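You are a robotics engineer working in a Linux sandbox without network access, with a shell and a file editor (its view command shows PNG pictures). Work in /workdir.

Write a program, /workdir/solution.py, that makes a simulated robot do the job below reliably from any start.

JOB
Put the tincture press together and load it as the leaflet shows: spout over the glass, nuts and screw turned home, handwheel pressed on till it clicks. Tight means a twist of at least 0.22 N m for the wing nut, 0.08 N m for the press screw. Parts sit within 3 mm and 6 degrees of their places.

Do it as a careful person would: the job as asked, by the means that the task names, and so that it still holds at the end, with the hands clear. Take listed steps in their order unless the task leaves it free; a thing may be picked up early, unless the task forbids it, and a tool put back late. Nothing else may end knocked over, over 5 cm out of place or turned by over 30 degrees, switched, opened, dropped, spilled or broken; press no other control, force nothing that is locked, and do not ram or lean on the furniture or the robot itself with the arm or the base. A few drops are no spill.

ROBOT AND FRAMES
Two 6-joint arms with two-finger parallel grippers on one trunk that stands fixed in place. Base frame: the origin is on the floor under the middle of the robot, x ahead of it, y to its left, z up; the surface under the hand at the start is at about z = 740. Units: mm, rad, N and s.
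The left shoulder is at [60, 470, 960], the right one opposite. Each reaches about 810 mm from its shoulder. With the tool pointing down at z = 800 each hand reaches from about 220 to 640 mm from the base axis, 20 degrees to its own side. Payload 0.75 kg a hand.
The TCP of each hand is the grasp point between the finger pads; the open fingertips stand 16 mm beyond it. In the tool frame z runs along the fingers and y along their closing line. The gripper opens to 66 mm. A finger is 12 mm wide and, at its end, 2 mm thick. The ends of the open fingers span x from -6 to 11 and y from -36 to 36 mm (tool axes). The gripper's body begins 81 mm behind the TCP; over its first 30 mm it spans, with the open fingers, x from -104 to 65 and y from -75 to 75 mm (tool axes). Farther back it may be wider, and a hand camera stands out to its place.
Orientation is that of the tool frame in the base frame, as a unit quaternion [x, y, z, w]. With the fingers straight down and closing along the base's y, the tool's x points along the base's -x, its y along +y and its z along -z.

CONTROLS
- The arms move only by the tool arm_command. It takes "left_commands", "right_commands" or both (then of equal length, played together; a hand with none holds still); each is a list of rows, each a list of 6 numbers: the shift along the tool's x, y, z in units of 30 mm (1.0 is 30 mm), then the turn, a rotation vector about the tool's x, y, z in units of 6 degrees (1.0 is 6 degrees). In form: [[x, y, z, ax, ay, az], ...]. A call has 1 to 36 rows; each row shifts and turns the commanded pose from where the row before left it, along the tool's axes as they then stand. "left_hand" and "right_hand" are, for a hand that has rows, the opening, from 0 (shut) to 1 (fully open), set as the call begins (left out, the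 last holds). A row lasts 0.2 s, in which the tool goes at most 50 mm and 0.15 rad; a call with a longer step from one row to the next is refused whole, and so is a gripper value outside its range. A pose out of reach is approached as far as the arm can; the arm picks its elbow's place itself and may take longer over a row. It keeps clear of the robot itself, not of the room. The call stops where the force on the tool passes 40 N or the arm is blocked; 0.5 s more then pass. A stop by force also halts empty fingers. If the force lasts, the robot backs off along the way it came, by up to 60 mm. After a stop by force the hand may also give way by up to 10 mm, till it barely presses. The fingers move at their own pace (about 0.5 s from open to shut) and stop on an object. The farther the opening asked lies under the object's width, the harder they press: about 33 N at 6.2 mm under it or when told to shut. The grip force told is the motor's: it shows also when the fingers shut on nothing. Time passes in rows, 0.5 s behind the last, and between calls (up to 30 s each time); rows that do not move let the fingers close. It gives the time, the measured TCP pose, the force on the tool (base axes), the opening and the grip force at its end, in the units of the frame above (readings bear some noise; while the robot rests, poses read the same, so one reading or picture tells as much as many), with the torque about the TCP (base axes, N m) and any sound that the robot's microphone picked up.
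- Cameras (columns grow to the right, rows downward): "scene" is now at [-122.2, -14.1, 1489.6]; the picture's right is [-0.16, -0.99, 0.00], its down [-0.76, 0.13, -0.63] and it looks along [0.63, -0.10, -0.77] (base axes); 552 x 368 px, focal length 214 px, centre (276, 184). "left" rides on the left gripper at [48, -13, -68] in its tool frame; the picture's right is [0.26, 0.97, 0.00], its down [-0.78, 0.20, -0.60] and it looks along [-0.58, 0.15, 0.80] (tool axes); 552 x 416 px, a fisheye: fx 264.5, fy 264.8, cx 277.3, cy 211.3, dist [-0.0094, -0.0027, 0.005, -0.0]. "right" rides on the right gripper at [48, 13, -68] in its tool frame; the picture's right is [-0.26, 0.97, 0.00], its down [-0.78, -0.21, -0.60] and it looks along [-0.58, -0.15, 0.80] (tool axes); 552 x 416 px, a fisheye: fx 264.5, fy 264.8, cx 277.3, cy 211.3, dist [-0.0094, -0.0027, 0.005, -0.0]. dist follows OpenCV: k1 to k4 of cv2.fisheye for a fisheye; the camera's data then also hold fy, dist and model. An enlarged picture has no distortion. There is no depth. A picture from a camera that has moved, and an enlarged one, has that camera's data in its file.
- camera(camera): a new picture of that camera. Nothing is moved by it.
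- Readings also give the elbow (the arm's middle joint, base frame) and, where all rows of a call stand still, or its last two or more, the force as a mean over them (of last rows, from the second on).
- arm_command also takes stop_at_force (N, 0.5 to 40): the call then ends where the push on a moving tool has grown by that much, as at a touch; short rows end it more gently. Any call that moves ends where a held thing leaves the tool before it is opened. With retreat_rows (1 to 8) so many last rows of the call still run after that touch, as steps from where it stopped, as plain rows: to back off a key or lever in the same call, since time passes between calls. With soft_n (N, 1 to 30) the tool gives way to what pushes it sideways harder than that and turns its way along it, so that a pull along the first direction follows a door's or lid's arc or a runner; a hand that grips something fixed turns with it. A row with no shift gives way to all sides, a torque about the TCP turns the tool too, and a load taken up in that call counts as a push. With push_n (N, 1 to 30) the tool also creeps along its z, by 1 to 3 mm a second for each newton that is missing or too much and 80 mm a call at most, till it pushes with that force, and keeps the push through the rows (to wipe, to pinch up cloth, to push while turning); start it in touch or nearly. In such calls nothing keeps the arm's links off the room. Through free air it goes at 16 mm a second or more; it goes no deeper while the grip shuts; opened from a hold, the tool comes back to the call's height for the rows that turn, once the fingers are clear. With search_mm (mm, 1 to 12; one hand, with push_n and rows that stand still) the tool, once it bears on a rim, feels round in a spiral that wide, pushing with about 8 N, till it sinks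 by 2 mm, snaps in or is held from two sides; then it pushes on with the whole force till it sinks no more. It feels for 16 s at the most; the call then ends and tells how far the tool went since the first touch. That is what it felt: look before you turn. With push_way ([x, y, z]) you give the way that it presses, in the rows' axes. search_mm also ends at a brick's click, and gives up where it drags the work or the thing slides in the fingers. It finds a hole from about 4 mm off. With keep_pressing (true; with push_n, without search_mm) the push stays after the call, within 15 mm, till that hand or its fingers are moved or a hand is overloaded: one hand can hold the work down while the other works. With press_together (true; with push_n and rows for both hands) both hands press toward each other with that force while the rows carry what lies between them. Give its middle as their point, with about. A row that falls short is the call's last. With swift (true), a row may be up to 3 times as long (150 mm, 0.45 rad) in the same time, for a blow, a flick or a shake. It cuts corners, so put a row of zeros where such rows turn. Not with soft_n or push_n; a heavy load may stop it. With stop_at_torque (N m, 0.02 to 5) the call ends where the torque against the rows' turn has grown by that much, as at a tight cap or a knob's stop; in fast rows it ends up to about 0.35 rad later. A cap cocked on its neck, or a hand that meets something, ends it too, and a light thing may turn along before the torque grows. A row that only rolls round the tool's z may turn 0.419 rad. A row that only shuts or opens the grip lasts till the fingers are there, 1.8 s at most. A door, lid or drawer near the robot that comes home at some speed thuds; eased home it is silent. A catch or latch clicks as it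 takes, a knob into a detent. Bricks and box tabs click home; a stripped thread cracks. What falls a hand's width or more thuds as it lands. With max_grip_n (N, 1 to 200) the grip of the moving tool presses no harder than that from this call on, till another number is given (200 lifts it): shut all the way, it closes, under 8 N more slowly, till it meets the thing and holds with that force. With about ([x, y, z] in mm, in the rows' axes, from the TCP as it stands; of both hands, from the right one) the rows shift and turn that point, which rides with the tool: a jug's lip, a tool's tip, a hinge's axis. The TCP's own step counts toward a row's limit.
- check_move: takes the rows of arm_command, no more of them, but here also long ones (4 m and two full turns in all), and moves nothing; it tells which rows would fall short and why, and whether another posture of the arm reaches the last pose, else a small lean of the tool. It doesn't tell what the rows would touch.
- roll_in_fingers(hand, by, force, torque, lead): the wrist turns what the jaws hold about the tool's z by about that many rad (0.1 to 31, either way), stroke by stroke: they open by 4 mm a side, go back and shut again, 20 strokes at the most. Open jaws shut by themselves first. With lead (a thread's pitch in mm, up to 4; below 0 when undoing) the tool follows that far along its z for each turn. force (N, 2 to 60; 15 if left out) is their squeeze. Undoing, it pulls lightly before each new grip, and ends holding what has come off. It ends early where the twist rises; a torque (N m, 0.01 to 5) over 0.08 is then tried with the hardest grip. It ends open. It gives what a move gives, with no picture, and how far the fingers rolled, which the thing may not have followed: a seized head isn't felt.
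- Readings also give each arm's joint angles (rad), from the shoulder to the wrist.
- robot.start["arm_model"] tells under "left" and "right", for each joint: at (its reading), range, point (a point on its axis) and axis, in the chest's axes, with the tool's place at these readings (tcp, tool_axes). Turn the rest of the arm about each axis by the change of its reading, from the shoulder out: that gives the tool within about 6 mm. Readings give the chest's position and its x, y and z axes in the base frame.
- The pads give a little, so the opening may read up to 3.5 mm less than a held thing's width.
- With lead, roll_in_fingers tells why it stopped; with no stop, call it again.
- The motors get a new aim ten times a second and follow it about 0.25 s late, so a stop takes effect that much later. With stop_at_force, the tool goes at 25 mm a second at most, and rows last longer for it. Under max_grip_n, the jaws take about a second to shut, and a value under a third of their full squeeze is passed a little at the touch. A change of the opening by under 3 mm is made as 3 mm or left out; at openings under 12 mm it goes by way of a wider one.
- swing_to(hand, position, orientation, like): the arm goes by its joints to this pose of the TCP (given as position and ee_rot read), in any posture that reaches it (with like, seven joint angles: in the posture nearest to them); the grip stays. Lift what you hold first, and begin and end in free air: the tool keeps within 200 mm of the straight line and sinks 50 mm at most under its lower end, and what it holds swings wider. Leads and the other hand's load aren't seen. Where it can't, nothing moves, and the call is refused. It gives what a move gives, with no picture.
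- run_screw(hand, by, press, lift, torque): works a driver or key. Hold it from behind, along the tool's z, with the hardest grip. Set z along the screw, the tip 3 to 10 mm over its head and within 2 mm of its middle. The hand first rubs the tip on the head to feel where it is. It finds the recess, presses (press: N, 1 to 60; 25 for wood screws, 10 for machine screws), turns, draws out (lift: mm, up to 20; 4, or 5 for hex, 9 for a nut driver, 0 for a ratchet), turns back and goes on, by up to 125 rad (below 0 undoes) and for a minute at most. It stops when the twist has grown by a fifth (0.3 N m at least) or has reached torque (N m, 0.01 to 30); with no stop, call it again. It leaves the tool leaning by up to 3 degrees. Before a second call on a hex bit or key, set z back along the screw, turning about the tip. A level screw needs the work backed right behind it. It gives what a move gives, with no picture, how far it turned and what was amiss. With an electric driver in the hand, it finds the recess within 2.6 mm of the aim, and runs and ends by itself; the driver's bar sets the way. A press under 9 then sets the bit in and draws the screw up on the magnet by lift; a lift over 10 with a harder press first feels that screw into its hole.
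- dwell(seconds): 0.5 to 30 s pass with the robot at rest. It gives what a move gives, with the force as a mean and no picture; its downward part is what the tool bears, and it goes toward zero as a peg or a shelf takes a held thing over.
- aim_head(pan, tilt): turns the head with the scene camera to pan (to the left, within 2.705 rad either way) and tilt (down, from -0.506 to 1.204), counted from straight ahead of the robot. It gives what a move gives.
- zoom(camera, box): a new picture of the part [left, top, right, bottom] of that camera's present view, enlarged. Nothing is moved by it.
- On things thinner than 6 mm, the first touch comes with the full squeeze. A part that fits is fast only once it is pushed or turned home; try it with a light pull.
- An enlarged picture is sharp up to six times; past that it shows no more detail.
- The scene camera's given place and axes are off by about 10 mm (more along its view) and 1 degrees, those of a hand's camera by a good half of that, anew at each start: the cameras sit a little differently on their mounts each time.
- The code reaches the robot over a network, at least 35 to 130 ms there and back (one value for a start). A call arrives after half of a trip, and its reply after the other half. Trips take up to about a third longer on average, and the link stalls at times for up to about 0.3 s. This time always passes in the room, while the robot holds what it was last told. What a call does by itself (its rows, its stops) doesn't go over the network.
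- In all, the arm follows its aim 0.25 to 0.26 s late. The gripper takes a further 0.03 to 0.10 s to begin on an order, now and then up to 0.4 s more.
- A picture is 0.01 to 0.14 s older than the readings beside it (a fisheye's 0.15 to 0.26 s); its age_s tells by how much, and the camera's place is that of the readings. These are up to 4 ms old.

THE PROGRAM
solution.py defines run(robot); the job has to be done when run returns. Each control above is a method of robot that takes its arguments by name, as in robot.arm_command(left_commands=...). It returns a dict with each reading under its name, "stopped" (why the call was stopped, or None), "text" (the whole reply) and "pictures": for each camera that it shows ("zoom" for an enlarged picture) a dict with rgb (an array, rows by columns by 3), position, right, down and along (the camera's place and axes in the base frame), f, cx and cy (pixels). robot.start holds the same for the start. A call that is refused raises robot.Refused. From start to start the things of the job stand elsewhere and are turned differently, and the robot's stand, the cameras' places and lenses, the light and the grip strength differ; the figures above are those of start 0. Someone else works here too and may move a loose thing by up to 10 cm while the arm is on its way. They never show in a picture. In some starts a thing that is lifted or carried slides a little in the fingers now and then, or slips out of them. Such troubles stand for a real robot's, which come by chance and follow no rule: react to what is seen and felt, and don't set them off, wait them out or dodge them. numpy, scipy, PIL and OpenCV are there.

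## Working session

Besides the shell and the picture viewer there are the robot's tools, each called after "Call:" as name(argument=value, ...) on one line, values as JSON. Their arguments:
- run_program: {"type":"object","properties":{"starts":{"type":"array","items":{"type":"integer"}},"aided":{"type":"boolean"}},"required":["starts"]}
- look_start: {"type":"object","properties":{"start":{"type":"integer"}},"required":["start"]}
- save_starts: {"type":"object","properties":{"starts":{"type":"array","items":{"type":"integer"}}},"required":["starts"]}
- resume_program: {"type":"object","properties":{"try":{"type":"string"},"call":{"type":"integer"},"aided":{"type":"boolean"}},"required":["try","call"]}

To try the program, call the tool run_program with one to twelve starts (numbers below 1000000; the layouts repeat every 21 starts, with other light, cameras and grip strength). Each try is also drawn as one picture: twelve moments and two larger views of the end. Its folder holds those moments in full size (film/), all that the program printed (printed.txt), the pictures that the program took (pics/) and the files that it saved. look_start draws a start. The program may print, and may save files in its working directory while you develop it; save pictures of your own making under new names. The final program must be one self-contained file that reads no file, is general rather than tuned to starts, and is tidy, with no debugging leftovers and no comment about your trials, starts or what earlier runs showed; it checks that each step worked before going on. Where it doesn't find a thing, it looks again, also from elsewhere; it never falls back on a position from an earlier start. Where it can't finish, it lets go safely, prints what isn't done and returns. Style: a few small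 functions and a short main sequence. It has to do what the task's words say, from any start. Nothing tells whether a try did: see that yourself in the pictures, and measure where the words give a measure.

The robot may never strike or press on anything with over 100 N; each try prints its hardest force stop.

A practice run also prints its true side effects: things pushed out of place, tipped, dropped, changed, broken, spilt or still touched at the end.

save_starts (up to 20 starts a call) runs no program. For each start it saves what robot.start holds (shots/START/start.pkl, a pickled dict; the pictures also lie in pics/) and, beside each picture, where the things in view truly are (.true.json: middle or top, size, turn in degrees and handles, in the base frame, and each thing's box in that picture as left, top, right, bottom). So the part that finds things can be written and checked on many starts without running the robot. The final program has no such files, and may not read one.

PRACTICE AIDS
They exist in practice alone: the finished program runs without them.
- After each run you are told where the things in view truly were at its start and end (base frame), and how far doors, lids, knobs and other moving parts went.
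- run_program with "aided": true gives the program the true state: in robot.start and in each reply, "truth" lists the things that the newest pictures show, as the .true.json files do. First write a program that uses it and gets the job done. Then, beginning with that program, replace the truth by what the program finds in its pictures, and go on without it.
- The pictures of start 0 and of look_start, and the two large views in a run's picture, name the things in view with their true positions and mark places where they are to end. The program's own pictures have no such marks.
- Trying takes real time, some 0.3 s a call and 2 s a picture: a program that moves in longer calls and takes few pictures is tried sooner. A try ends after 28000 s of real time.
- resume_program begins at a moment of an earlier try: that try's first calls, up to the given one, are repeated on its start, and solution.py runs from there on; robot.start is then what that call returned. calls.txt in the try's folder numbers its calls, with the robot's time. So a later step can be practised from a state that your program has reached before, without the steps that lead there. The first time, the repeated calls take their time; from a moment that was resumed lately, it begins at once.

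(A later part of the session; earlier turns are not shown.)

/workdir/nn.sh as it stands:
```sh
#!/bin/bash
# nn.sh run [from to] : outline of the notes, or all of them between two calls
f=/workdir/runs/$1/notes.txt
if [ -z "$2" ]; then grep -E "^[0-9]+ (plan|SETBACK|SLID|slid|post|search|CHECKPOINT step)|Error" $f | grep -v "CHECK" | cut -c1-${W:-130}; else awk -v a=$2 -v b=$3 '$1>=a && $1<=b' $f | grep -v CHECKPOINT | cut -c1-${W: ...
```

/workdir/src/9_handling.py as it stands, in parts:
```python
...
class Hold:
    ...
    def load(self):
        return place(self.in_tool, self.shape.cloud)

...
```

```bash
cd /workdir; cat src/9s_base.py src/9t_threads.py src/9z_main.py
```

```text
# ---------------------------------------------------------------- sliding the base within reach

WORKED_AT = np.array([(0, AXIS_Y, 0), (POSTS[0], AXIS_Y, 0), (POSTS[1], AXIS_Y, 0), (0, GLASS_Y, 0)])
UPRIGHT_REACH = np.array([525, 540, 540, 575])      # of a hand that points down at each of those points


def shortfall(bench, bases):
    """For each pose of the base, by how much the arms fall short of the work on it."""
    far = bench.from_shoulders(place(bases, WORKED_AT))
    screw = np.maximum(far[:, 0] - 650, bench.from_shoulders(bench.screw.pose[:3, 3]) - 700).min(1)
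    return np.maximum((far.min(2) - UPRIGHT_REACH).max(1), screw)


def slides(start, post, shifts, count=12):
    """The poses that the base passes through, trailing like a cart, as its post is pulled by each of the shifts."""
    yaws, lever = [np.full(len(shifts), heading(start))], complex(post[0], post[1] - 15)
    for _ in range(count):
        across = np.imag(np.conj(lever * np.exp(1j * yaws[-1])) * (shifts @ [1, 1j]))
        yaws.append(yaws[-1] + across / count / (85**2 + abs(lever) ** 2))
    track = place(start, post[None])[0, :2] + shifts[:, None] * np.linspace(0, 1, count + 1)[:, None]
    return pose(track[..., 0], track[..., 1], TABLE, np.transpose(yaws)) @ pose(*-post)


def gaps(paths, part):
    """How far the base's foot keeps from a part at each pose of the paths."""
    points = place(inv(paths), place(part.pose, part.shape.cloud[::3]))
    return (abs(points[..., :2]) - [100, 86]).max(-1).min(-1)


def margins(bench, bases):
    """How far the base's foot keeps inside the table's edge at each of the poses."""
    return bench.inside[cells(place(bases, rectangle(-100, 100, -86, 86, 0)))].min(-1)


def in_the_way(paths, part):
    """For each path, by how much it comes too near to a part."""
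    gap = gaps(paths, part)
    return (np.minimum(gap[..., :1] - 3 + np.linspace(0, 30, gap.shape[-1]), 22) - gap).max(-1).clip(0, None)


def slide_costs(bench, paths):
    ends = paths[:, -1]
    short, centre = shortfall(bench, ends), bench.from_shoulders(place(ends, WORKED_AT)[:, 0])
    costs = 2 * np.maximum(short + 28, 0) + 100 * (short > -5) + 3 * in_the_way(paths, bench.holder)
    costs += 0.03 * norm((ends - paths[:, 0])[:, :2, 3], axis=1) + 10 * abs(heading(inv(paths[:, 0]) @ ends))
    for part in bench.parts:
        stretch = 0.15 * (np.maximum(centre - 560, 0) + np.maximum(bench.from_shoulders(part.pose[:3, 3]) - 560, 0)).min(1)
        costs += 3 * stretch if part is bench.screw else np.where(in_the_way(paths, part), RELAY, np.minimum(stretch, RELAY))
    margin = margins(bench, ends)
    return costs + 2 * np.maximum(25 - margin, 0) + 100 * (margin < 5)


def hemmed_in(bench, part, base):
    """Whether the finished press, at a pose, leaves the hands too little room to pick a part up."""
    things = [(FRAME, base), (SCREW, base @ bench.screw.seat), (HOLDER, bench.holder.pose)]
    crowded, alone = (ease(bench, part.shape, part.pose, Terrain(some, bench.beyond)) for some in (things, things[2:]))
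    return crowded > alone + 20


def plan_slide(bench):
    """The arm, its grasp of a post, the tool's shift and the base's path for the best straight pull."""
    start, options = bench.base.pose, []
    targets = np.transpose(mesh(np.arange(220, 640, 20), np.arange(-360, 420, 20)))
    for post, grips in zip(WORKED_AT[1:3], np.split(np.array(BASE.grasps), 2)):
        shifts = targets - place(start, post[None])[0, :2]
        paths = slides(start, post, shifts)
        pushed = shifts @ unit(start[:2, :3] @ post) < -0.85 * norm(shifts, axis=1)     # it may then swing either way
        costs = slide_costs(bench, paths) + 40 * pushed
        for arm in bench.arms:
            out = place(start, post[None])[0, :2] - arm.shoulder[:2]
            lever = abs(shifts @ [out[1], -out[0]]) / (norm(shifts, axis=1) + 1)    # of the pull about the shoulder
            strain = 0.3 * np.maximum(lever - 450, 0) + 0.2 * lever * arm.stalls + 300 * (lever > 580) + 1000 * (norm(out) > 790)
            options += [(*option, arm, grips) for option in zip(costs + strain, shifts, paths)]
    best = np.inf, None
    for cost, shift, path, arm, grips in sorted(options, key=lambda option: option[0])[:150]:
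        if cost + 15 > best[0]:
            break
        stages = [(pose(*share * shift) @ start, [(BASE, T)] + bench.things(*bench.everything[2:], bench.base) + [(SCREW, bench.screw.pose)])
                  for share, T in zip((0, 0.5, 1), path[::6])]
        costs = np.max([efforts(arm, grips, T[None], Terrain(things, bench.beyond))[0] for T, things in stages], 0)
        if cost + costs.min() < best[0] and not hemmed_in(bench, bench.screw, path[-1]):
            best = cost + costs.min(), (arm, grips[costs.argmin()], shift, path)
            note("slide", "%.0f+%.0f" % (cost, costs.min()), arm.name, shift, path[-1][:2, 3], "turn %.0f" % (57.3 * heading(inv(start) @ path[-1])), "short", shortfall(bench, path[-1:]), "holder", gaps(path, bench.holder)[::3])
    if best[1] is None:
        raise Setback("no hand can slide the base within reach")
    return best[1]


def clear_way(bench, path):
    """Set aside the parts that lie in the base's path, or that the press would hem in at its end."""
    swept = [(BASE, T) for T in path] + [(FRAME, path[-1])]
    for part in bench.parts:
        if part is not bench.screw and (in_the_way(path, part) or gaps(path[-1], part) < 150 and hemmed_in(bench, part, path[-1])):
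            make_room(bench, part, swept)
            if np.isfinite(ease(bench, part.shape, part.pose, bench.terrain(part))):
                set_aside(bench, part, swept, path[-1])


def slide(bench, arm, grasp, shift, path):
    """Pull the base by a post; stop short if it is about to leave the table or to push something."""
    base, post = bench.base, WORKED_AT[1 if grasp.tool[0, 3] + 30 * grasp.tool[0, 2] < 0 else 2]
    from_tool = (base.pose @ (pose(*post) - grasp.tool))[:2, 3]
    pushed = [part for part in bench.parts if part is not bench.screw and in_the_way(path, part)]

    def safe(ahead):
        moved = arm.tool[:2, 3] + from_tool - place(base.pose, post[None])[:, :2]
        guess = slides(base.pose, post, moved)[0, -1]
        T, support = fit(arm.look(), BASE, guess, [6, 6, 3, 0.02, 0.02, 0.1], axes=guess @ pose(*post), windows=(3, 2, 1.5))
        base.pose = pose(*T[:2, 3], TABLE, heading(T)) if support > BASE.support else guess
        step = slides(base.pose, post, ahead[None])[0, ::12]
        now, then = np.transpose([margins(bench, step) + 4]
                                 + [gaps(step, part) for part in bench.everything[1:] if part not in pushed])
        note("track", "%.2f" % support, untwist(inv(guess) @ T) * DEG, now.min().round(), then.min().round())
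        return np.all(then > np.minimum(now - 1, 4))

    drag(bench, arm, base, grasp, shift, safe)
    for part in bench.everything:
        part.lost = part is base or part in pushed or gaps(base.pose, part) < 10
    find_lost(bench)
    note("SLID", untwist(inv(path[-1]) @ bench.base.pose) * DEG, shortfall(bench, bench.base.pose[None]), "margin", margins(bench, base.pose))


def bring_base_near(bench):
    """Slide the base to where upright hands reach its studs and its screw."""
    for _ in range(6):
        if shortfall(bench, bench.base.pose[None])[0] <= 0 and not hemmed_in(bench, bench.screw, bench.base.pose):
            bench.sight_base(3)
            return clear_way(bench, bench.base.pose[None])
        plan = plan_slide(bench)
        clear_way(bench, plan[-1])
        checkpoint(bench, "slide")
        slide(bench, *plan)
    raise Setback("the base does not come within reach")


# ---------------------------------------------------------------- turning and pressing

def upright_grasp(bench, part):
    """The arm and the grasp that put the wrist's last axis on the part's own, with room to roll both ways."""
    options = []
    upright = [grasp for grasp in part.shape.grasps if grasp.firm and lean(grasp.tool) > PI - 0.01]
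    for arm in bench.arms:
        for grasp, cost in zip(upright, efforts(arm, upright, part.pose[None], bench.terrain(part), 25)[0]):
            tool = pose(*-grasp.tool[:2, 3]) @ grasp.tool
            roll = arm.side * arm.inverse(part.pose @ tool)[5]
            options.append((cost + 20 * abs(roll + 0.3), arm, Grasp(tool, grasp.width, grasp.opening)))
    cost, arm, grasp = min(options, key=lambda option: option[0])
    if not np.isfinite(cost):
        raise Setback(f"no hand can turn the {part.shape.name}")
    return arm, grasp


def tighten(arm, wanted):
    """Turn on in small steps; whether the wrist's reading rose well past the wanted twist or stayed past it."""
    felt = [0, 0]
    for _ in range(16):
        arm.send(np.vstack([arm.roll(0.035), np.zeros((2, 6))]))
        tell(arm, np.eye(4), "more")
        felt.append(arm.torque)
        if max(np.mean(felt[-3:]), felt[-1] - 0.06) >= wanted:
            return True
    return False


def turn_home(bench, part):
    """Turn a part down its thread in half turns, following its lead, until it is tight."""
    arm, grasp = upright_grasp(bench, part)
    approach(bench, arm, part, grasp)
    to_go = (part.pose - bench.base.pose @ part.seat)[2, 3]
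    friction = [0.1]
    note("to go", to_go)
    for stroke in range(int(2 * part.drop / part.pitch) + 8):
        angle = max(2 - arm.side * arm.plan[5], 0.1)
        depth = np.clip(angle / (2 * PI) * part.pitch + (stroke == 0), 0, max(to_go, 0))
        share, to_go = np.linspace(0, 1, 9), to_go - depth
        rows = arm.rows(arm.inverse(arm.planned @ pose(z=share * depth, yaw=share * angle)), turn=0.14)
        stopped = not arm.send(np.vstack([np.zeros(6), rows]), 0, stop_at_torque=max(part.twist, 0.12))
        tell(arm, bench.base.pose @ part.seat @ grasp.tool, "turn %d" % stroke)
        part.pose = bench.base.pose @ part.seat @ pose(z=max(to_go, 0), yaw=heading(inv(bench.base.pose) @ arm.tool @ inv(grasp.tool)))
        if stopped and tighten(arm, part.twist + 0.065 + np.median(friction)):
            part.pose = bench.base.pose @ part.seat @ pose(yaw=heading(inv(bench.base.pose) @ arm.tool @ inv(grasp.tool)))
            release(arm, grasp.opening)
            locate(bench, arm, bench.base)
            locate(bench, arm, part)
            return
        if abs(arm.gap - grasp.width) > 5:
            part.lost = True
            raise Setback(f"the {part.shape.name} has slipped between the fingers")
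        arm.send(np.vstack([np.zeros(6), arm.roll(-PI)]), grasp.opening)
        friction.append(abs(arm.torque))
        if apart(arm.tool, arm.planned) > 1.5:
            arm.settle(arm.planned)
    raise Setback(f"the {part.shape.name} does not come tight")


def press_home(bench, part):
    """Press on the handwheel's hub with the shut fingertips until it clicks."""
    tips = grasps(0, part.shape.height, ANY_WAY, part.shape.height, 0, 0, (0, 0.15))
    costs = np.array([efforts(arm, tips, part.pose[None], bench.terrain(part), 25)[0] for arm in bench.arms])
    a, g = np.unravel_index(costs.argmin(), costs.shape)
    arm, tool = bench.arms[a], tips[g].tool
    bench.travel(arm, pose(z=25) @ part.pose @ tool)
    locate(bench, arm, part)
    arm.grip(0)
    arm.settle(pose(z=8) @ part.pose @ tool, 1.5)
    arm.glide(part.pose @ tool, 5)
    for force in (18, 24, 30, 30):
        if not any(hand.heard_snap for hand in bench.arms):
            arm.push(force)
            tell(arm, part.pose @ tool, "press %d" % force)
    release(arm, 0)
    arm.grip(WIDEST)
    if not any(hand.heard_snap for hand in bench.arms):
        raise Setback("the handwheel does not click")


# ---------------------------------------------------------------- the job

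def mount(bench, part):
    """Put one part on the press and make it fast, from whatever state it is in."""
    if part is bench.wheel:
        if not inspect(bench, bench.screw, bench.screw.pose):
            raise Setback("the screw's square cannot be made out")
        part.seat = pose(*part.seat[:3, 3], heading(inv(bench.base.pose) @ bench.screw.pose))
        for arm in bench.arms:
            arm.heard_snap &= part.mounted
    slack = part.drop + 3 if part.pitch or part is bench.wheel else 0
    if not seated(bench, part, slack):
        put_on(bench, part)
        if not seated(bench, part, slack):
            raise Setback(f"the {part.shape.name} did not go into its place")
    part.mounted = True
    checkpoint(bench, part.shape.name + " on")
    if part.pitch:
        turn_home(bench, part)
    if part is bench.wheel:
        press_home(bench, part)
    if slack and not seated(bench, part):
        raise Setback(f"the {part.shape.name} is not home")
    part.pose = bench.base.pose @ pose(*part.seat[:3, 3], heading(inv(bench.base.pose) @ part.pose))


def free_hands(bench):
    """Put back what is still held, and lift the open fingers off whatever they are at."""
    hold = bench.hold
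    if hold and hold.arm.gap > max(hold.grasp.width - 15, 1.5):
        try:
            put_aside(bench)
        except Setback:
            if bench.hold:
                let_go(bench)
    elif hold:
        bench.hold, hold.part.pose = None, pose(*hold.pose[:2, 3], hold.origin[2, 3]) @ pose(*-hold.origin[:3, 3]) @ hold.origin
    for arm in bench.arms:
        if arm.tool[2, 3] < TABLE + 270:
            release(arm, arm.gap + 8, 50)
        arm.grip(WIDEST)


def persist(bench, step, *arguments):
    """Do a step; after a setback, free the hands, find what is lost and try again."""
    for tries_left in range(5, -1, -1):
        try:
            if step is not survey:
                find_lost(bench)
            return step(bench, *arguments)
        except Setback as setback:
            note("SETBACK", setback, )
            bench.shun()
            free_hands(bench)
            if not tries_left:
                raise


def work(bench, first=0):
    if not first:
        persist(bench, survey)
        checkpoint(bench, "surveyed")
    if first < 2:
        persist(bench, bring_base_near)
    for n, part in list(enumerate(bench.parts))[max(first - 2, 0):]:
        checkpoint(bench, "step%d" % (n + 2))
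        persist(bench, mount, part)
    for arm in bench.arms:
        bench.park(arm)
```

```bash
cd /workdir; for s in 21 22 23 24 25 26 27 28 30 34; do echo "== $s"; grep -E "SETBACK|Error" runs/035_start$s/notes.txt | cut -c1-120 | head -20; done; cat dev/note.py dev/harness.py dev/tell.py dev/all.py
```

```text
== 21
98 SETBACK the crossbar is not in the hand as it should be
118 SETBACK the crossbar is not in the hand as it should be
138 SETBACK the crossbar is not in the hand as it should be
446 SETBACK no hand can take the crossbar there
451 SETBACK no hand can take the crossbar there
456 SETBACK no hand can take the crossbar there
458 SETBACK no hand can take the crossbar there
460 SETBACK no hand can take the crossbar there
462 SETBACK no hand can take the crossbar there
== 22
393 SETBACK the wing nut has slid in the hand
== 23
283 SETBACK the base does not come within reach
427 SETBACK the base does not come within reach
518 SETBACK the base does not come within reach
614 SETBACK the base does not come within reach
710 SETBACK the base does not come within reach
809 SETBACK the base does not come within reach
== 24
166 SETBACK the wing nut has slid in the hand
329 SETBACK the sleeve is not in the hand as it should be
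== 25
135 SETBACK the wing nut has slid in the hand
427 SETBACK no hand can take the wing nut there
432 SETBACK no hand can take the wing nut there
437 SETBACK no hand can take the wing nut there
442 SETBACK no hand can take the wing nut there
447 SETBACK no hand can take the wing nut there
452 SETBACK no hand can take the wing nut there
== 26
210 SETBACK the pan is not where it was
425 SETBACK the wing nut is not in the hand as it should be
468 SETBACK the wing nut is not where it was
515 SETBACK the wing nut is not where it was
522 SETBACK no hand can take the wing nut there
524 SETBACK no hand can take the wing nut there
526 SETBACK no hand can take the wing nut there
== 27
118 SETBACK the wing nut is not in the hand as it should be
620 SETBACK the wing nut has slipped between the fingers
== 28
346 SETBACK the base does not come within reach
571 SETBACK the bundle is not where it was
== 30
98 SETBACK the wing nut is not in the hand as it should be
550 SETBACK the wing nut has slipped between the fingers
581 SETBACK the wing nut has slipped between the fingers
615 SETBACK the wing nut has slipped between the fingers
== 34
170 SETBACK the wing nut has slid in the hand
587 SETBACK the left arm was stopped: stopped in row 9 (left hand): the held thing left the tool; the commanded pose is 
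605 SETBACK the bundle is not where it was
722 SETBACK the left arm was stopped: stopped in row 4 (left hand): the held thing left the tool; the commanded pose is 

NOTES = []; CHECKS = {}; FIRST = [0]; DEG = np.array([1, 1, 1, 57.3, 57.3, 57.3])
def calls(): return FIRST[0] + len(LOG.log) - 1
def note(*a):
    NOTES.append(' '.join(str(np.round(x, 1)) if isinstance(x, np.ndarray) else str(x) for x in (calls(),) + a))
def snapshot(b):
    h = b.hold
    return dict(call=calls(), beyond=b.beyond.astype(np.float16)[::4, ::4], inside=b.inside.astype(np.float16)[::2, ::2], bases=list(b.bases), seat=b.wheel.seat, holder_shift=b.holder_shift.copy(),
                sightings=[(b.arms.index(v.arm), v.read, v.in_tool, T, n) for v, T, n in b.sightings],
                arms=[{k: np.copy(v) for k, v in vars(a).items() if k in ('offsets', 'mount_error', 'sag', 'aim', 'plan', 'way', 'fingers_seen', 'heard_snap')} for a in b.arms],
                parts=[(p.pose, p.mounted, p.lost) for p in b.everything],
                hold=h and (b.arms.index(h.arm), b.parts.index(h.part), h.grasp.__dict__, h.in_tool, h.origin))
def restore(b, st):
    import types
    for a, d in zip(b.arms, st['arms']): vars(a).update(d)
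    for p, (T, m, l) in zip(b.everything, st['parts']): p.pose, p.mounted, p.lost = T, m, l
    b.beyond = st['beyond'].astype(np.float32).repeat(4, 0).repeat(4, 1); b.bases = st['bases']; b.inside = st['inside'].astype(np.float32).repeat(2, 0).repeat(2, 1) if 'inside' in st else b.inside; b.wheel.seat = st['seat']; b.holder_shift = st.get('holder_shift', np.zeros(2))
    b.sightings = [(types.SimpleNamespace(arm=b.arms[a], read=r, in_tool=i), T, n) for a, r, i, T, n in st['sightings']]
    if st['hold']:
        a, p, g, T, o = st['hold']; h = b.hold = Hold.__new__(Hold)
        h.arm, h.part, h.grasp, h.shape, h.in_tool, h.origin = b.arms[a], b.parts[p], Grasp(**g), b.parts[p].shape, T, o
def checkpoint(b, name): CHECKS[name] = snapshot(b); note('CHECKPOINT', name)
def wrap(body, resume=None):
    """resume: (run folder, checkpoint name or None)"""
    def run(robot):
        global LOG
        t0 = time.time(); LOG = Logged(robot); origin = robot.start
        if resume:
            folder = '/workdir/runs/' + resume[0]
            whole = pickle.load(open(folder + '/state.pkl', 'rb')); st = whole['checks'][resume[1]] if resume[1] else whole
            FIRST[0] = st['call']; origin = whole['origin']
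            now = LOG.start; LOG.start = origin; b = Bench(LOG); LOG.start = now
            for a in b.arms: a.take(now if 'left_position' in now else origin)
            restore(b, st)
        else: b = Bench(LOG)
        try: body(b)
        except Exception: import traceback; NOTES.append(traceback.format_exc()); print(NOTES[-1].splitlines()[-1])
        LOG.save(); open('notes.txt', 'w').write('\n'.join(NOTES) + '\n')
        pickle.dump(dict(snapshot(b), checks=CHECKS, origin=origin), open('state.pkl', 'wb'))
        print('real %d' % (time.time() - t0), sum('SETBACK' in n for n in NOTES), 'setbacks', resource.getrusage(0).ru_maxrss // 1000, 'MB')
    return run


# ================================================================ development harness
import pickle, time, os, sys, resource
from PIL import Image
np.set_printoptions(precision=2, suppress=True, linewidth=220)
class Logged:
    def __init__(s, robot):
        s.r = robot; s.start = robot.start; s.Refused = robot.Refused; s.log = [('start', {}, s.slim(robot.start))]; s.truth = {}; s.note(robot.start)
    def slim(s, out):
        return {k: (v if k != 'pictures' else {c: {a: b for a, b in p.items() if a != 'rgb'} for c, p in v.items()}) for k, v in out.items()}
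    def note(s, out):
        for t in out.get('truth') or []: s.truth[t['name']] = t
    def __getattr__(s, name):
        def call(**kw):
            out = getattr(s.r, name)(**kw); s.log.append((name, kw, s.slim(out))); s.note(out); return out
        return call
    def save(s): pickle.dump(s.log, open('log.pkl', 'wb'))
def tell(arm, goal, tag):
    t = arm.reply['text']; snd = [l for l in t.splitlines() if any(w in l.lower() for w in ('heard',))]
    note(tag, (arm.tool - goal)[:3, 3], 'roll %.3f aim %.3f' % (arm.side * arm.read[5], arm.side * arm.aim[5]), arm.force, 'tq %.2f' % arm.torque, 'gap', arm.gap, 't', arm.reply['time'], arm.reply['stopped'] or '', *snd)
run = wrap(work)
```

```bash
cd /workdir; ls dev; cat dev/data.py; cat dev/mv.py; cat dev/allplans.sh
```

```text
aid.py
all.py
allplans.sh
basefits.pkl
cal14.pkl
cal6.py
data.py
dims.py
e1.py
e2.py
e3.py
e4.py
e5.py
e6.py
e6b.py
e7.py
ed.py
fake.py
fing14.pkl
harness.py
kin.py
lg.py
lib0.py
m0.py
m1.py
m2.py
m3.py
m4.py
m5.py
m6.py
m7.py
mon.sh
mv.py
names.py
note.py
poses7.pkl
pv.py
replay.py
t1.py
t10.py
t11.py
t12.py
t13.py
t14.py
t15.py
t16.py
t17.py
t18.py
t19.py
t2.py
t20.py
t21.py
t22.py
t23.py
t24.py
t25.py
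t26.py
t27.py
t28.py
t29.py
t3.py
t30.py
t31.py
t32.py
t33.py
t34.py
t35.py
t36.py
t37.py
t38.py
t39.py
t4.py
t40.py
t41.py
t42.py
t43.py
t44.py
t45.py
t46.py
t47.py
t48.py
t49.py
t5.py
t6.py
t7.py
t8.py
t9.py
tell.py
top.py
vis.py
x1.py
x2.py
x3.py
x4.py
x5.py
x6.py
x7.py
x8.py
x9.py
import sys, pickle, json, glob, os, time
sys.path.insert(0,'/workdir')
import numpy as np, cv2
from PIL import Image
import types
S=types.ModuleType('S'); sys.modules['S']=S
exec(compile(''.join(open(f).read() for f in sorted(glob.glob('/workdir/src/*.py'))),'S','exec'),S.__dict__)
from S import *
np.set_printoptions(precision=2, suppress=True, linewidth=220)
def picture(f):
    p=json.load(open(f.replace('.png','.json'))); p['rgb']=np.array(Image.open(f).convert('RGB')); return p
class Stub: pass
def load_run(run):
    """arms, views (with .file, .call) of a logged run"""
    log=pickle.load(open(run+'/log.pkl','rb')); r=Stub()
    if log[0][0]=='start': r.start=dict(log[0][2]); log=log[1:]
    else: r.start=pickle.load(open('/workdir/shots/%s/start.pkl'%run.split('start')[-1],'rb'))
    r.start['pictures']={h:picture(f'{run}/pics/000_{h}.png') for h in ('left','right')}
    arms={h:Arm(r,h) for h in ('left','right')}
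    files=[f for f in sorted(glob.glob(run+'/pics/*.png'),key=lambda f:int(os.path.basename(f).split('_')[0])) if '/000_' not in f]; views=[]; k=0
    for i,(name,kw,out) in enumerate(log):
        if 'left_position' in out:
            for a in arms.values(): a.take(out)
        if name in('camera','zoom'):
            if kw['camera']!='scene':
                v=View(arms[kw['camera']],picture(files[k])); v.file=files[k]; v.call=i+1; v.truth=out.get('truth'); views.append(v)
            k+=1
    return arms,views,log
def truths(s):
    T=[]
    for c in ('scene','left','right'):
        for t in json.load(open(f'/workdir/shots/{s}/pics/000_{c}.true.json'))['things']:
            if not any(u['name']==t['name'] and u['centre']==t['centre'] for u in T): T.append(t)
    return T
KEY={'base':'BASE','glass':'GLASS','pan':'PAN','disc':'DISC','sleeve':'SLEEVE','bundle':'BUNDLE','plate':'PLATE','crossbar':'BAR','nut':'NUT','screw':'SCREW','handwheel':'WHEEL','holder':'HOLDER'}
def true_pose(t):
    k=KEY.get(t['name'].split()[-1])
    if not k: return None,None
    sh=getattr(S,k); T=pose(*t['centre'][:2],TABLE,np.radians(t['yaw']))
    if k=='PAN': T=T@pose(y=18)
    if k=='NUT': T=T@LYING
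    if k=='SCREW': T=T@pose(z=8)
    return sh,T
def overlay(v,items,scale=1.0,gamma=0.8):
    im=cv2.resize((255*v.rgb**gamma).astype(np.uint8),None,fx=scale,fy=scale,interpolation=cv2.INTER_CUBIC)
    for i,(sh,T) in enumerate(items):
        _,uv,_=v.outline(sh,T,[o for j,o in enumerate(items) if j!=i])
        for u in uv: cv2.circle(im,tuple(np.round(((u+.5)*scale-.5)*16).astype(int).tolist()),18,[(255,0,255),(0,255,0),(0,255,255),(255,255,0)][i%4],-1,cv2.LINE_AA,4)
    return im
def sheet(ims,cols,out='/workdir/pics/a.png'):
    h=max(i.shape[0] for i in ims); w=max(i.shape[1] for i in ims); R=-(-len(ims)//cols); o=np.zeros((R*h,cols*w,3),np.uint8)
    for k,i in enumerate(ims):
        if i.ndim==2: i=np.dstack([i]*3)
        o[k//cols*h:k//cols*h+i.shape[0],k%cols*w:k%cols*w+i.shape[1]]=i
    Image.fromarray(o).save(out)
STARTS=[0,2,3,4,5,7,9,11,13,14,15,17]
S.pickle=pickle; exec(open('/workdir/dev/note.py').read(),S.__dict__); DEG=S.DEG
def load_bench(run, check=None):
    whole=pickle.load(open('/workdir/runs/%s/state.pkl'%run,'rb')); st=whole['checks'][check] if check else whole
    r=Stub(); r.start=whole['origin']; b=Bench(r); S.restore(b,st)
    for a in b.arms: a.read=a.plan
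    return b
def true_bench(s):
    r=Stub(); r.start=pickle.load(open('/workdir/shots/%s/start.pkl'%s,'rb')); b=Bench(r)
    for t in truths(s):
        sh,T=true_pose(t)
        for p in b.everything:
            if p.shape is sh and p.lost: b.put(p,T); break
    if b.holder.lost and not b.screw.lost: b.put(b.holder,b.screw.pose@pose(z=-8))
    if b.screw.lost and not b.holder.lost: b.put(b.screw,b.holder.pose@pose(z=8))
    b.mark_out(np.float32(MAP_X-min(p.corners[:,0].min() for p in b.everything if not p.lost)+15))
    return b
S.note=lambda *a: print(*[np.round(x,1) if isinstance(x,np.ndarray) else x for x in a]); S.checkpoint=lambda *a: None
def run_views(run, check=None):
    """bench with the calibration of a checkpoint and {call: view}"""
    b=load_bench(run,check); R='/workdir/runs/'+run; log=pickle.load(open(R+'/log.pkl','rb')); off=pickle.load(open(R+'/state.pkl','rb'))['call']-(len(log)-1)
    files=iter(f for f in sorted(glob.glob(R+'/pics/*.png'),key=lambda f:int(os.path.basename(f).split('_')[0])) if '/000_' not in f); todo={}; last=log[0][2]
    for i,(name,kw,out) in enumerate(log):
        if 'left_position' in out: last=out
        if name in('camera','zoom'): todo[i+off]=(kw['camera'],next(files),last)
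    def get(c):
        cam,f,state=todo[c]; a=b.arms[cam=='right']; a.take(state); return View(a,picture(f))
    get.calls=list(todo); return b,get
# mv.py run:call,call run:call ... : pictures of several runs
from data import *
ims=[]; H=int(os.environ.get('H',300))
for arg in sys.argv[1:]:
    run,cs=arg.split(':'); b,get=run_views(run)
    for c in map(int,cs.split(',')):
        k=max(k for k in get.calls if k<=c); im=(255*get(k).rgb**float(os.environ.get('G',.8))).astype(np.uint8)
        im=im[:,(im.shape[1]-im.shape[0])//2:][:,:im.shape[0]] if os.environ.get('SQ','1')=='1' else im
        im=cv2.resize(im,None,fx=H/im.shape[0],fy=H/im.shape[0],interpolation=cv2.INTER_AREA); cv2.putText(im,'%s %d'%(run.split('start')[1],k),(4,16),0,.55,(255,255,0),1); ims.append(im)
sheet(ims,int(os.environ.get('C',5)))
#!/bin/bash
cd /workdir/dev; (python3 t27.py 0 1 2 3 4 5 6 7 8 9 > /tmp/o1 2>&1 &  python3 t27.py 10 11 12 13 14 15 16 17 18 19 > /tmp/o2 2>&1; wait); cat /tmp/o1 /tmp/o2 | sed "s/\[\] //g; s/\['slide//; s/'\]//; s/\. / /g; s/  */ /g; s/aside/as/; s/carries/car/; s/slides/sl/" | cut -c1-170
```

```bash
cd /workdir; for s in 22:393 24:166 25:135 26:425 27:118 30:98 34:170; do r=${s%:*}; c=${s#*:}; echo "== $r"; W=170 ./nn.sh 035_start$r $((c-14)) $((c+1)); done; cat dev/t27.py
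```

```text
== 22
383 measure wing nut right 0.84 [-1.5 -0.2  0.8  0.7  0.8 16.6] [77.  67.6 48.9 46.7 44.1]
383 plan wing nut right [ 297.  -249.4]  [ 310.  -234.   741.7] cost 8+13+34 tilt 0.70
385 measure wing nut right 0.83 [ 0.1 -0.6  1.3  0.2 -0.3 17.7] 
389 measure wing nut right 0.75 [-0.3 -0.7 -0.4  0.2  0.6 17.3] 
390 at [-0.8  0.5  0.1 -0.   0.  -0. ] [-3.9 -2.4  7.8]
393 hand wing nut 0.75 gap 37.7 [  0.    2.6   0.3  14.1  -0.5 -11.3]
393 SETBACK the wing nut has slid in the hand
== 24
156 measure wing nut right 0.68 [ -0.1   1.   -0.1  -0.1  17.6 179.1] [66.8 64.6 64.4 63.8 59.1]
156 plan wing nut right [201.5 -79.4]  [ 247.2 -120.7  748.5] cost 16+7+45 tilt 0.55
160 measure wing nut right 0.93 [-1.1 -3.2 -1.6 -0.4 -0.1 -0.5] 
162 measure wing nut right 0.87 [-1.   1.2  0.6 -0.4 -0.3 -0.9] 
163 at [-0.2 -2.3 -0.1  0.1  0.3 -0.1] [-3.6 -5.8  2.3]
166 hand wing nut 0.54 gap 10.4 [-1.3 -0.3  4.9 -0.4 21.   0.5]
166 SETBACK the wing nut has slid in the hand
== 25
121 hand wing nut 0.97 gap 38.9 [ 0.8 -0.2  0.1 -0.6 -0.7 -0.2]
127 measure wing nut left 0.90 [ 0.8  1.2  0.8 -0.7  0.1 18.2] [69.2 36.9 32.5 32.2 30.1]
127 plan wing nut left [273.9   6.2] goal [286. -62. 740.] cost 10+9+0 tilt 0.85
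129 measure wing nut left 0.71 [-1.2 -1.   2.4 -0.2 -0.5 18. ] 
131 measure wing nut left 0.71 [ 0.4 -0.1 -0.4 -0.1 -0.1 18.1] 
132 at [-0.9  1.7 -0.5 -0.3  0.   0.1] [-4.1  5.5  4.4]
135 hand wing nut 0.76 gap 38.2 [  0.5   2.5   0.1  11.3  -0.1 -11.8]
135 SETBACK the wing nut has slid in the hand
== 26
412 hand wing nut 0.77 gap 38.7 [ 2.2  0.7 -0.1  1.6 -1.2 -0.4]
418 measure wing nut right 0.80 [  3.6   0.9  -2.2  -1.4   0.9 -18.4] [77.8 35.1 34.8 30.1 30.1]
418 plan wing nut right [ 310.5 -464. ]  [ 418. -488.  740.] cost 8+10+26 tilt 0.70
420 measure wing nut right 0.72 [ -0.1  -2.4  -0.8   0.2  -1.  -13.1] 
422 measure wing nut right 0.75 [ -0.    0.7  -0.2   0.2   0.1 -14.9] 
423 at [ 0.8 -0.1 -0.7  0.3  0.3 -0.2] [-6.3 -0.9  6.7]
425 SETBACK the wing nut is not in the hand as it should be
== 27
109 measure wing nut left 0.74 [  1.1  -1.1  -2.7  -1.3   0.1 -18.6] [70.7 64.3 44.2 40.8 34.1]
109 plan wing nut left [282.9 184.1] goal [504. 398. 740.] cost 8+10+0 tilt 0.70
112 measure wing nut left 0.83 [ -1.5   0.8   0.2   0.2  -0.2 -17.3] 
115 measure wing nut left 0.88 [ -0.3   0.3   0.    0.2   0.1 -17.7] 
116 at [-0.2  0.5 -0.1 -0.2  0.1  0.2] [-3.1  6.1  3. ]
118 SETBACK the wing nut is not in the hand as it should be
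== 30
84 hand wing nut 0.92 gap 38.9 [ 1.2 -0.  -2.  -0.5 -0.8 -0.1]
90 measure wing nut right 0.89 [  3.   -0.7   1.2  -1.9   1.3 -17.6] [74.  53.4 31.4 30.8 28.9]
90 plan wing nut right [ 392.1 -280.5] goal [ 382.  -326.   741.7] cost 8+12+0 tilt 0.70
92 measure wing nut right 0.80 [ -0.2   0.1   0.6   0.1   0.3 -18.4] 
95 measure wing nut right 0.78 [ -0.   -0.1   0.   -0.1   0.3 -18.5] 
96 at [-0.1  0.3  0.3 -0.1 -0.1  0.1] [-0.5 -2.3  2.3]
98 SETBACK the wing nut is not in the hand as it should be
== 34
157 measure wing nut right 0.76 [  2.4   1.8  -0.1   0.7  -0.4 -17.7] [68.2 38.1 33.9 32.7 31.5]
157 plan wing nut left [349.9 -36. ] goal [572.  288.  741.7] cost 10+12+0 tilt 0.70
161 measure wing nut left 0.84 [  1.5  -2.7  -3.2   0.4   0.7 -18.4] 
166 measure wing nut left 0.75 [  0.   -0.2  -0.5   0.2  -0.6 -17.6] 
167 at [ 1.4 -1.8 -1.   0.1  0.1  0.2] [-2.4  7.1  3.5]
170 hand wing nut 0.76 gap 38.4 [ -1.   -2.2  -0.2 -10.1  -0.6   8.1]
170 SETBACK the wing nut has slid in the hand
from data import *
LINES=[]
S.note=lambda *a: LINES.append(' '.join(str(np.round(x) if isinstance(x,np.ndarray) else x) for x in a))
def pick(b,arm,part,grasp): b.held=part; b.hold=types.SimpleNamespace(part=part,check=lambda *a:0)
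def set_down(b,spot): b.put(b.held,pose(*spot[:2,3],TABLE,heading(spot)) if lean(spot)<.5 else spot); b.hold=None
def slide(b,arm,grasp,shift,path): b.put(b.base,path[-1]); PATHS.append(path)
S.pick,S.set_down,S.slide=pick,set_down,slide; S.drag=lambda *a:0; S.locate=lambda *a:0; S.Bench.sight_base=lambda *a:0
for s in map(int,sys.argv[1:]):
    b=true_bench(s); LINES.clear(); PATHS=[]; t0=time.time()
    missing=[p.shape.name for p in b.everything if p.lost]; b.parts=[p for p in b.parts if not p.lost]; before=b.things(); msg='ok'
    try:
        S.bring_base_near(b); after=b.things(); n0=len(LINES); t1=time.time()
        for part in b.parts:
            seats=part.seat@pose(yaw=around(24 if part.pitch else part.shape.turns or 24))
            S.make_room(b,part); goal=S.fetch(b,part,b.base.pose@pose(z=part.drop)@seats,True); b.put(part,pose(z=-part.drop*(not part.pitch))@goal); part.mounted=True; b.hold=None
            if part.pitch: S.upright_grasp(b,part); part.pose=pose(z=-part.drop)@goal
    except Setback as e: msg=str(e); after=b.things(); n0=len(LINES); t1=time.time()
    print(s,msg,missing,'%.0f+%.0fs'%(t1-t0,time.time()-t1),'aside',sum(l.startswith('plan') for l in LINES[:n0]),'carries',len(LINES)-n0,'slides',len(PATHS),[l for l in LINES if l.startswith('plan holder')],[l for l in LINES if l.startswith('slide')][-1:],flush=True)
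    pickle.dump(([(k.name,T) for k,T in before],[(k.name,T) for k,T in after],PATHS,list(LINES)),open('/tmp/plan%d.pkl'%s,'wb'))
```

```bash
cd /workdir; python3 - <<'E'
import json,glob
for s in (0,2,3):
    for c in ('scene','left','right'):
        for t in json.load(open(f'shots/{s}/pics/000_{c}.true.json'))['things']:
            if 'nut' in t['name'] and c=='scene': print(s,t)
E
grep -h "plan wing nut" runs/035_*/notes.txt runs/033_*/notes.txt | cut -c1-140 | head -90
```

```text
0 {'name': 'wing nut', 'centre': [377.0, -9.0, 748.0], 'size': [40.0, 17.0, 22.0], 'yaw': -178.0, 'tilt': 90, 'foot_top_z': [740.0, 757.0]}
0 {'name': 'wing nut', 'centre': [438.0, -98.0, 748.0], 'size': [40.0, 17.0, 22.0], 'yaw': -107.0, 'tilt': 90, 'foot_top_z': [740.0, 757.0], 'box': [265, 183, 275, 189]}
2 {'name': 'wing nut', 'centre': [293.0, -157.0, 748.0], 'size': [40.0, 17.0, 22.0], 'yaw': -3.0, 'tilt': 90, 'foot_top_z': [740.0, 757.0], 'box': [331, 253, 338, 264]}
2 {'name': 'wing nut', 'centre': [347.0, -123.0, 748.0], 'size': [40.0, 17.0, 22.0], 'yaw': -81.0, 'tilt': 90, 'foot_top_z': [740.0, 757.0], 'box': [319, 240, 331, 247]}
3 {'name': 'wing nut', 'centre': [194.0, -68.0, 748.0], 'size': [40.0, 17.0, 22.0], 'yaw': -166.0, 'tilt': 90, 'foot_top_z': [740.0, 757.0]}
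3 {'name': 'wing nut', 'centre': [258.0, -23.0, 748.0], 'size': [40.0, 17.0, 22.0], 'yaw': 40.0, 'tilt': 90, 'foot_top_z': [740.0, 757.0], 'box': [301, 258, 312, 270]}
191 plan wing nut left [379.7 -20. ] goal [332.   74.  741.7] cost 15+16+0 tilt 0.70
209 plan wing nut right [ 450.1 -101.2] goal [ 386. -232.  740.] cost 8+10+0 tilt 0.70
364 plan wing nut right [ 435.2 -378.5]  [ 297.6 -247.9  748.5] cost 2+2+79 tilt 0.15
383 plan wing nut right [ 297.  -249.4]  [ 310.  -234.   741.7] cost 8+13+34 tilt 0.70
407 plan wing nut right [ 317.3 -255.4] goal [240.   26.8 939.1] cost 3+3+0 tilt 0.20
498 plan wing nut right [ 362.8 -322.5]  [ 387.8 -305.8  748.5] cost 1+2+90 tilt 0.00
517 plan wing nut right [ 389.3 -302.4]  [ 298. -366.  740.] cost 15+10+41 tilt 0.85
535 plan wing nut right [ 300.6 -364.6] goal [385.4  61.  939. ] cost 8+8+0 tilt 0.60
91 plan wing nut right [ 360.8 -126.3]  [319.3 -38.1 748.5] cost 1+0+44 tilt 0.00
109 plan wing nut right [325.9 -37.4] goal [ 360.  -222.   741.7] cost 10+12+0 tilt 0.70
190 plan wing nut right [ 359.5 -217.4] goal [ 488. -360.  740.] cost 0+0+0 tilt 0.00
305 plan wing nut right [ 296.  -149.1]  [404.2 -92.2 748.5] cost 0+0+45 tilt 0.00
325 plan wing nut left [403.7 -87.1] goal [418.  106.  741.7] cost 13+12+0 tilt 0.70
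135 plan wing nut right [254.3 -15.4] goal [ 386.  -288.   741.7] cost 9+12+0 tilt 0.70
156 plan wing nut right [201.5 -79.4]  [ 247.2 -120.7  748.5] cost 16+7+45 tilt 0.55
472 plan wing nut right [ 387.  -287.9] goal [266.8  -0.5 938.8] cost 1+3+0 tilt 0.00
556 plan wing nut right [217.4 -62. ]  [ 261.  -236.3  748.5] cost 19+11+103 tilt 0.80
580 plan wing nut right [ 262.8 -228.1]  [ 252.  -158.   741.7] cost 7+16+50 tilt 0.50
597 plan wing nut right [ 254. -158.] goal [341.5 129.  939.2] cost 8+16+0 tilt 0.60
109 plan wing nut left [241.7  16.1]  [273.3   5.3 748.5] cost 3+3+44 tilt 0.15
127 plan wing nut left [273.9   6.2] goal [286. -62. 740.] cost 10+9+0 tilt 0.85
383 plan wing nut right [ 571.3 -116.7]  [ 437.4 -217.   748.5] cost 20+38+107 tilt 0.50
409 plan wing nut right [ 438.2 -215.9]  [332.  -32.  741.7] cost 23+15+45 tilt 0.70
91 plan wing nut right [ 303.2 -113.8] goal [ 464.  -342.   741.7] cost 8+12+0 tilt 0.70
399 plan wing nut right [ 296.3 -491. ]  [ 313.5 -467.3  748.5] cost 3+2+70 tilt 0.20
418 plan wing nut right [ 310.5 -464. ]  [ 418. -488.  740.] cost 8+10+26 tilt 0.70
465 plan wing nut left [194.7 325.9] goal [265.  -52.9 938.9] cost 14+6+0 tilt 0.40
506 plan wing nut left [695.6 280. ] goal [265.  -52.9 938.9] cost 141+8+0 tilt 0.60
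91 plan wing nut left [229.8 215.8]  [283.6 180.1 748.5] cost 6+4+44 tilt 0.30
109 plan wing nut left [282.9 184.1] goal [504. 398. 740.] cost 8+10+0 tilt 0.70
148 plan wing nut left [267.9 209.5] goal [502. 356. 740.] cost 3+0+0 tilt 0.00
398 plan wing nut left [501.6 356.1] goal [380.6  57.  938.9] cost 0+6+0 tilt 0.00
492 plan wing nut right [ 220.9 -254.7]  [ 283.  -104.8  748.5] cost 12+2+84 tilt 0.15
512 plan wing nut right [ 282.3 -104.2]  [ 332.  -184.   741.7] cost 7+14+37 tilt 0.50
530 plan wing nut right [ 331.3 -178.8] goal [230.5  70.  938. ] cost 3+8+0 tilt 0.20
92 plan wing nut left [341.9  98.7] goal [420.  336.  741.7] cost 8+13+0 tilt 0.70
244 plan wing nut left [352.7 -38.2] goal [472.  252.  743.5] cost 9+15+0 tilt 0.70
681 plan wing nut left [419.4 336.6]  [300.  26. 740.] cost 0+0+28 tilt 0.00
698 plan wing nut right [300.9  26.5] goal [ 440.3 -131.6  939.7] cost 0+3+0 tilt 0.01
781 plan wing nut left [473. 253.]  [332.   6. 740.] cost 1+0+26 tilt 0.00
800 plan wing nut right [331.2   4. ] goal [ 415.8 -278.4  938.1] cost 0+1+0 tilt 0.01
71 plan wing nut right [ 456.9 -236.8]  [ 395.6 -280.   748.5] cost 3+2+45 tilt 0.15
90 plan wing nut right [ 392.1 -280.5] goal [ 382.  -326.   741.7] cost 8+12+0 tilt 0.70
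105 plan wing nut right [ 316.9 -141.9]  [337.7 -85.9 748.5] cost 0+0+44 tilt 0.00
122 plan wing nut right [335.9 -86.6] goal [ 412. -294.  740.] cost 10+9+0 tilt 0.85
448 plan wing nut right [ 340.2 -284.4] goal [ 307.8 -121.2  938.7] cost 4+1+0 tilt 0.00
642 plan wing nut right [ 414.5 -291.7] goal [ 457.1 -127.1  938. ] cost 2+3+0 tilt 0.19
75 plan wing nut right [387.9 -41.2]  [372.4 -39.4 748.5] cost 0+0+45 tilt 0.00
97 plan wing nut right [373.5 -40.7] goal [ 328.  -118.   741.7] cost 10+10+0 tilt 0.85
135 plan wing nut right [528.3   5.2]  [350.2 -34.  748.5] cost 18+6+47 tilt 0.50
157 plan wing nut left [349.9 -36. ] goal [572.  288.  741.7] cost 10+12+0 tilt 0.70
183 plan wing nut left [333.6 -36.6] goal [306. 184. 740.] cost 5+0+0 tilt 0.01
271 plan wing nut right [ 331.5 -116.7] goal [ 518. -214.  740.] cost 0+1+0 tilt 0.00
785 plan wing nut right [ 517.6 -215.1] goal [ 405.1 -101.3  938.5] cost 5+3+0 tilt 0.21
873 plan wing nut left [307.6 182.7]  [310.  12. 740.] cost 1+0+26 tilt 0.01
894 plan wing nut right [310.9   8.1] goal [ 399.7 -250.9  940.1] cost 0+1+0 tilt 0.01
107 plan wing nut right [ 449.8 -102.1] goal [ 366. -212.  740.] cost 8+10+0 tilt 0.70
126 plan wing nut left [380.  -21.2] goal [ 260.  -180.   741.7] cost 8+18+0 tilt 0.50
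470 plan wing nut right [ 365.6 -210.8] goal [423.4 -82.1 939.5] cost 6+3+0 tilt 0.20
560 plan wing nut right [ 257.2 -181.9] goal [273.2 -81.6 939. ] cost 2+1+0 tilt 0.00
75 plan wing nut right [388.  -39.3]  [371.  -33.  748.5] cost 0+0+45 tilt 0.00
95 plan wing nut right [372.  -38.8] goal [ 358. -106.  740.] cost 10+10+0 tilt 0.85
127 plan wing nut right [527.4   2.7]  [322.8 -19.5 748.5] cost 38+6+45 tilt 0.50
145 plan wing nut right [321.7 -17.8] goal [304. -62. 740.] cost 8+11+0 tilt 0.70
236 plan wing nut right [ 360.2 -104.5] goal [ 514.  -212.   741.7] cost 1+7+0 tilt 0.01
255 plan wing nut left [304.3 -60.8] goal [308. 186. 740.] cost 5+3+0 tilt 0.19
91 plan wing nut right [ 359.5 -126.6]  [408.6 -89.8 748.5] cost 0+0+45 tilt 0.00
108 plan wing nut right [431.4 -70.6]  [438.5 -97.  748.5] cost 0+0+44 tilt 0.00
128 plan wing nut right [439.3 -94.4] goal [ 530. -224.  740.] cost 10+9+0 tilt 0.85
248 plan wing nut right [ 294.4 -149.1]  [ 323.7 -192.1  748.5] cost 0+0+45 tilt 0.00
269 plan wing nut right [ 325.  -191.4] goal [ 324.  -292.   741.7] cost 8+12+0 tilt 0.70
293 plan wing nut right [ 327.  -298.9] goal [ 310. -266.  740.] cost 4+2+0 tilt 0.00
723 plan wing nut right [ 528.7 -225.2] goal [ 414.4 -190.1  939.3] cost 1+1+0 tilt 0.00
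807 plan wing nut right [ 306.  -265.2] goal [328.4 -66.9 939.8] cost 2+1+0 tilt 0.00
114 plan wing nut right [ 407.7 -233.3]  [ 363.7 -233.4  748.5] cost 5+2+44 tilt 0.15
133 plan wing nut right [ 364.9 -234.4] goal [ 250. -250.  740.] cost 10+9+0 tilt 0.85
149 plan wing nut right [ 379.7 -214.9]  [ 302.2 -133.1  748.5] cost 3+6+46 tilt 0.04
169 plan wing nut right [ 307.8 -131.2] goal [ 310.  -232.   741.7] cost 9+12+0 tilt 0.70
542 plan wing nut right [ 311.7 -234.1] goal [290.2 -57.2 939.4] cost 2+1+0 tilt 0.00
632 plan wing nut right [ 315.1 -303.7]  [ 337.1 -291.6  748.5] cost 3+2+77 tilt 0.00
653 plan wing nut right [ 348.7 -284.2]  [ 420. -338.  740.] cost 11+11+31 tilt 0.70
678 plan wing nut right [ 321.1 -392.1]  [ 340.  -352.   743.5] cost 20+20+43 tilt 0.30
735 plan wing nut right [ 291.6 -395.9]  [ 341.2 -354.5  748.5] cost 4+8+75 tilt 0.16
755 plan wing nut right [ 336.  -357.3]  [ 324. -364.  740.] cost 10+9+31 tilt 0.85
776 plan wing nut right [ 320.1 -363.8] goal [ 430.4 -106.7  939.2] cost 2+3+0 tilt 0.20
104 plan wing nut right [255. -13.] goal [ 242.  -168.   741.7] cost 7+15+0 tilt 0.50
421 plan wing nut right [ 241.5 -166. ] goal [272.7  -3.2 938.8] cost 1+3+0 tilt 0.00
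579 plan wing nut left [543.6 235.3] goal [271.6  -4.  938.5] cost 3+3+0 tilt 0.17
596 plan wing nut left [544.4 232.6] goal [271.6  -4.  938.5] cost 0+5+0 tilt 0.00
606 plan wing nut left [544.2 232.4] goal [271.6  -4.  938.5] cost 0+5+0 tilt 0.00
```

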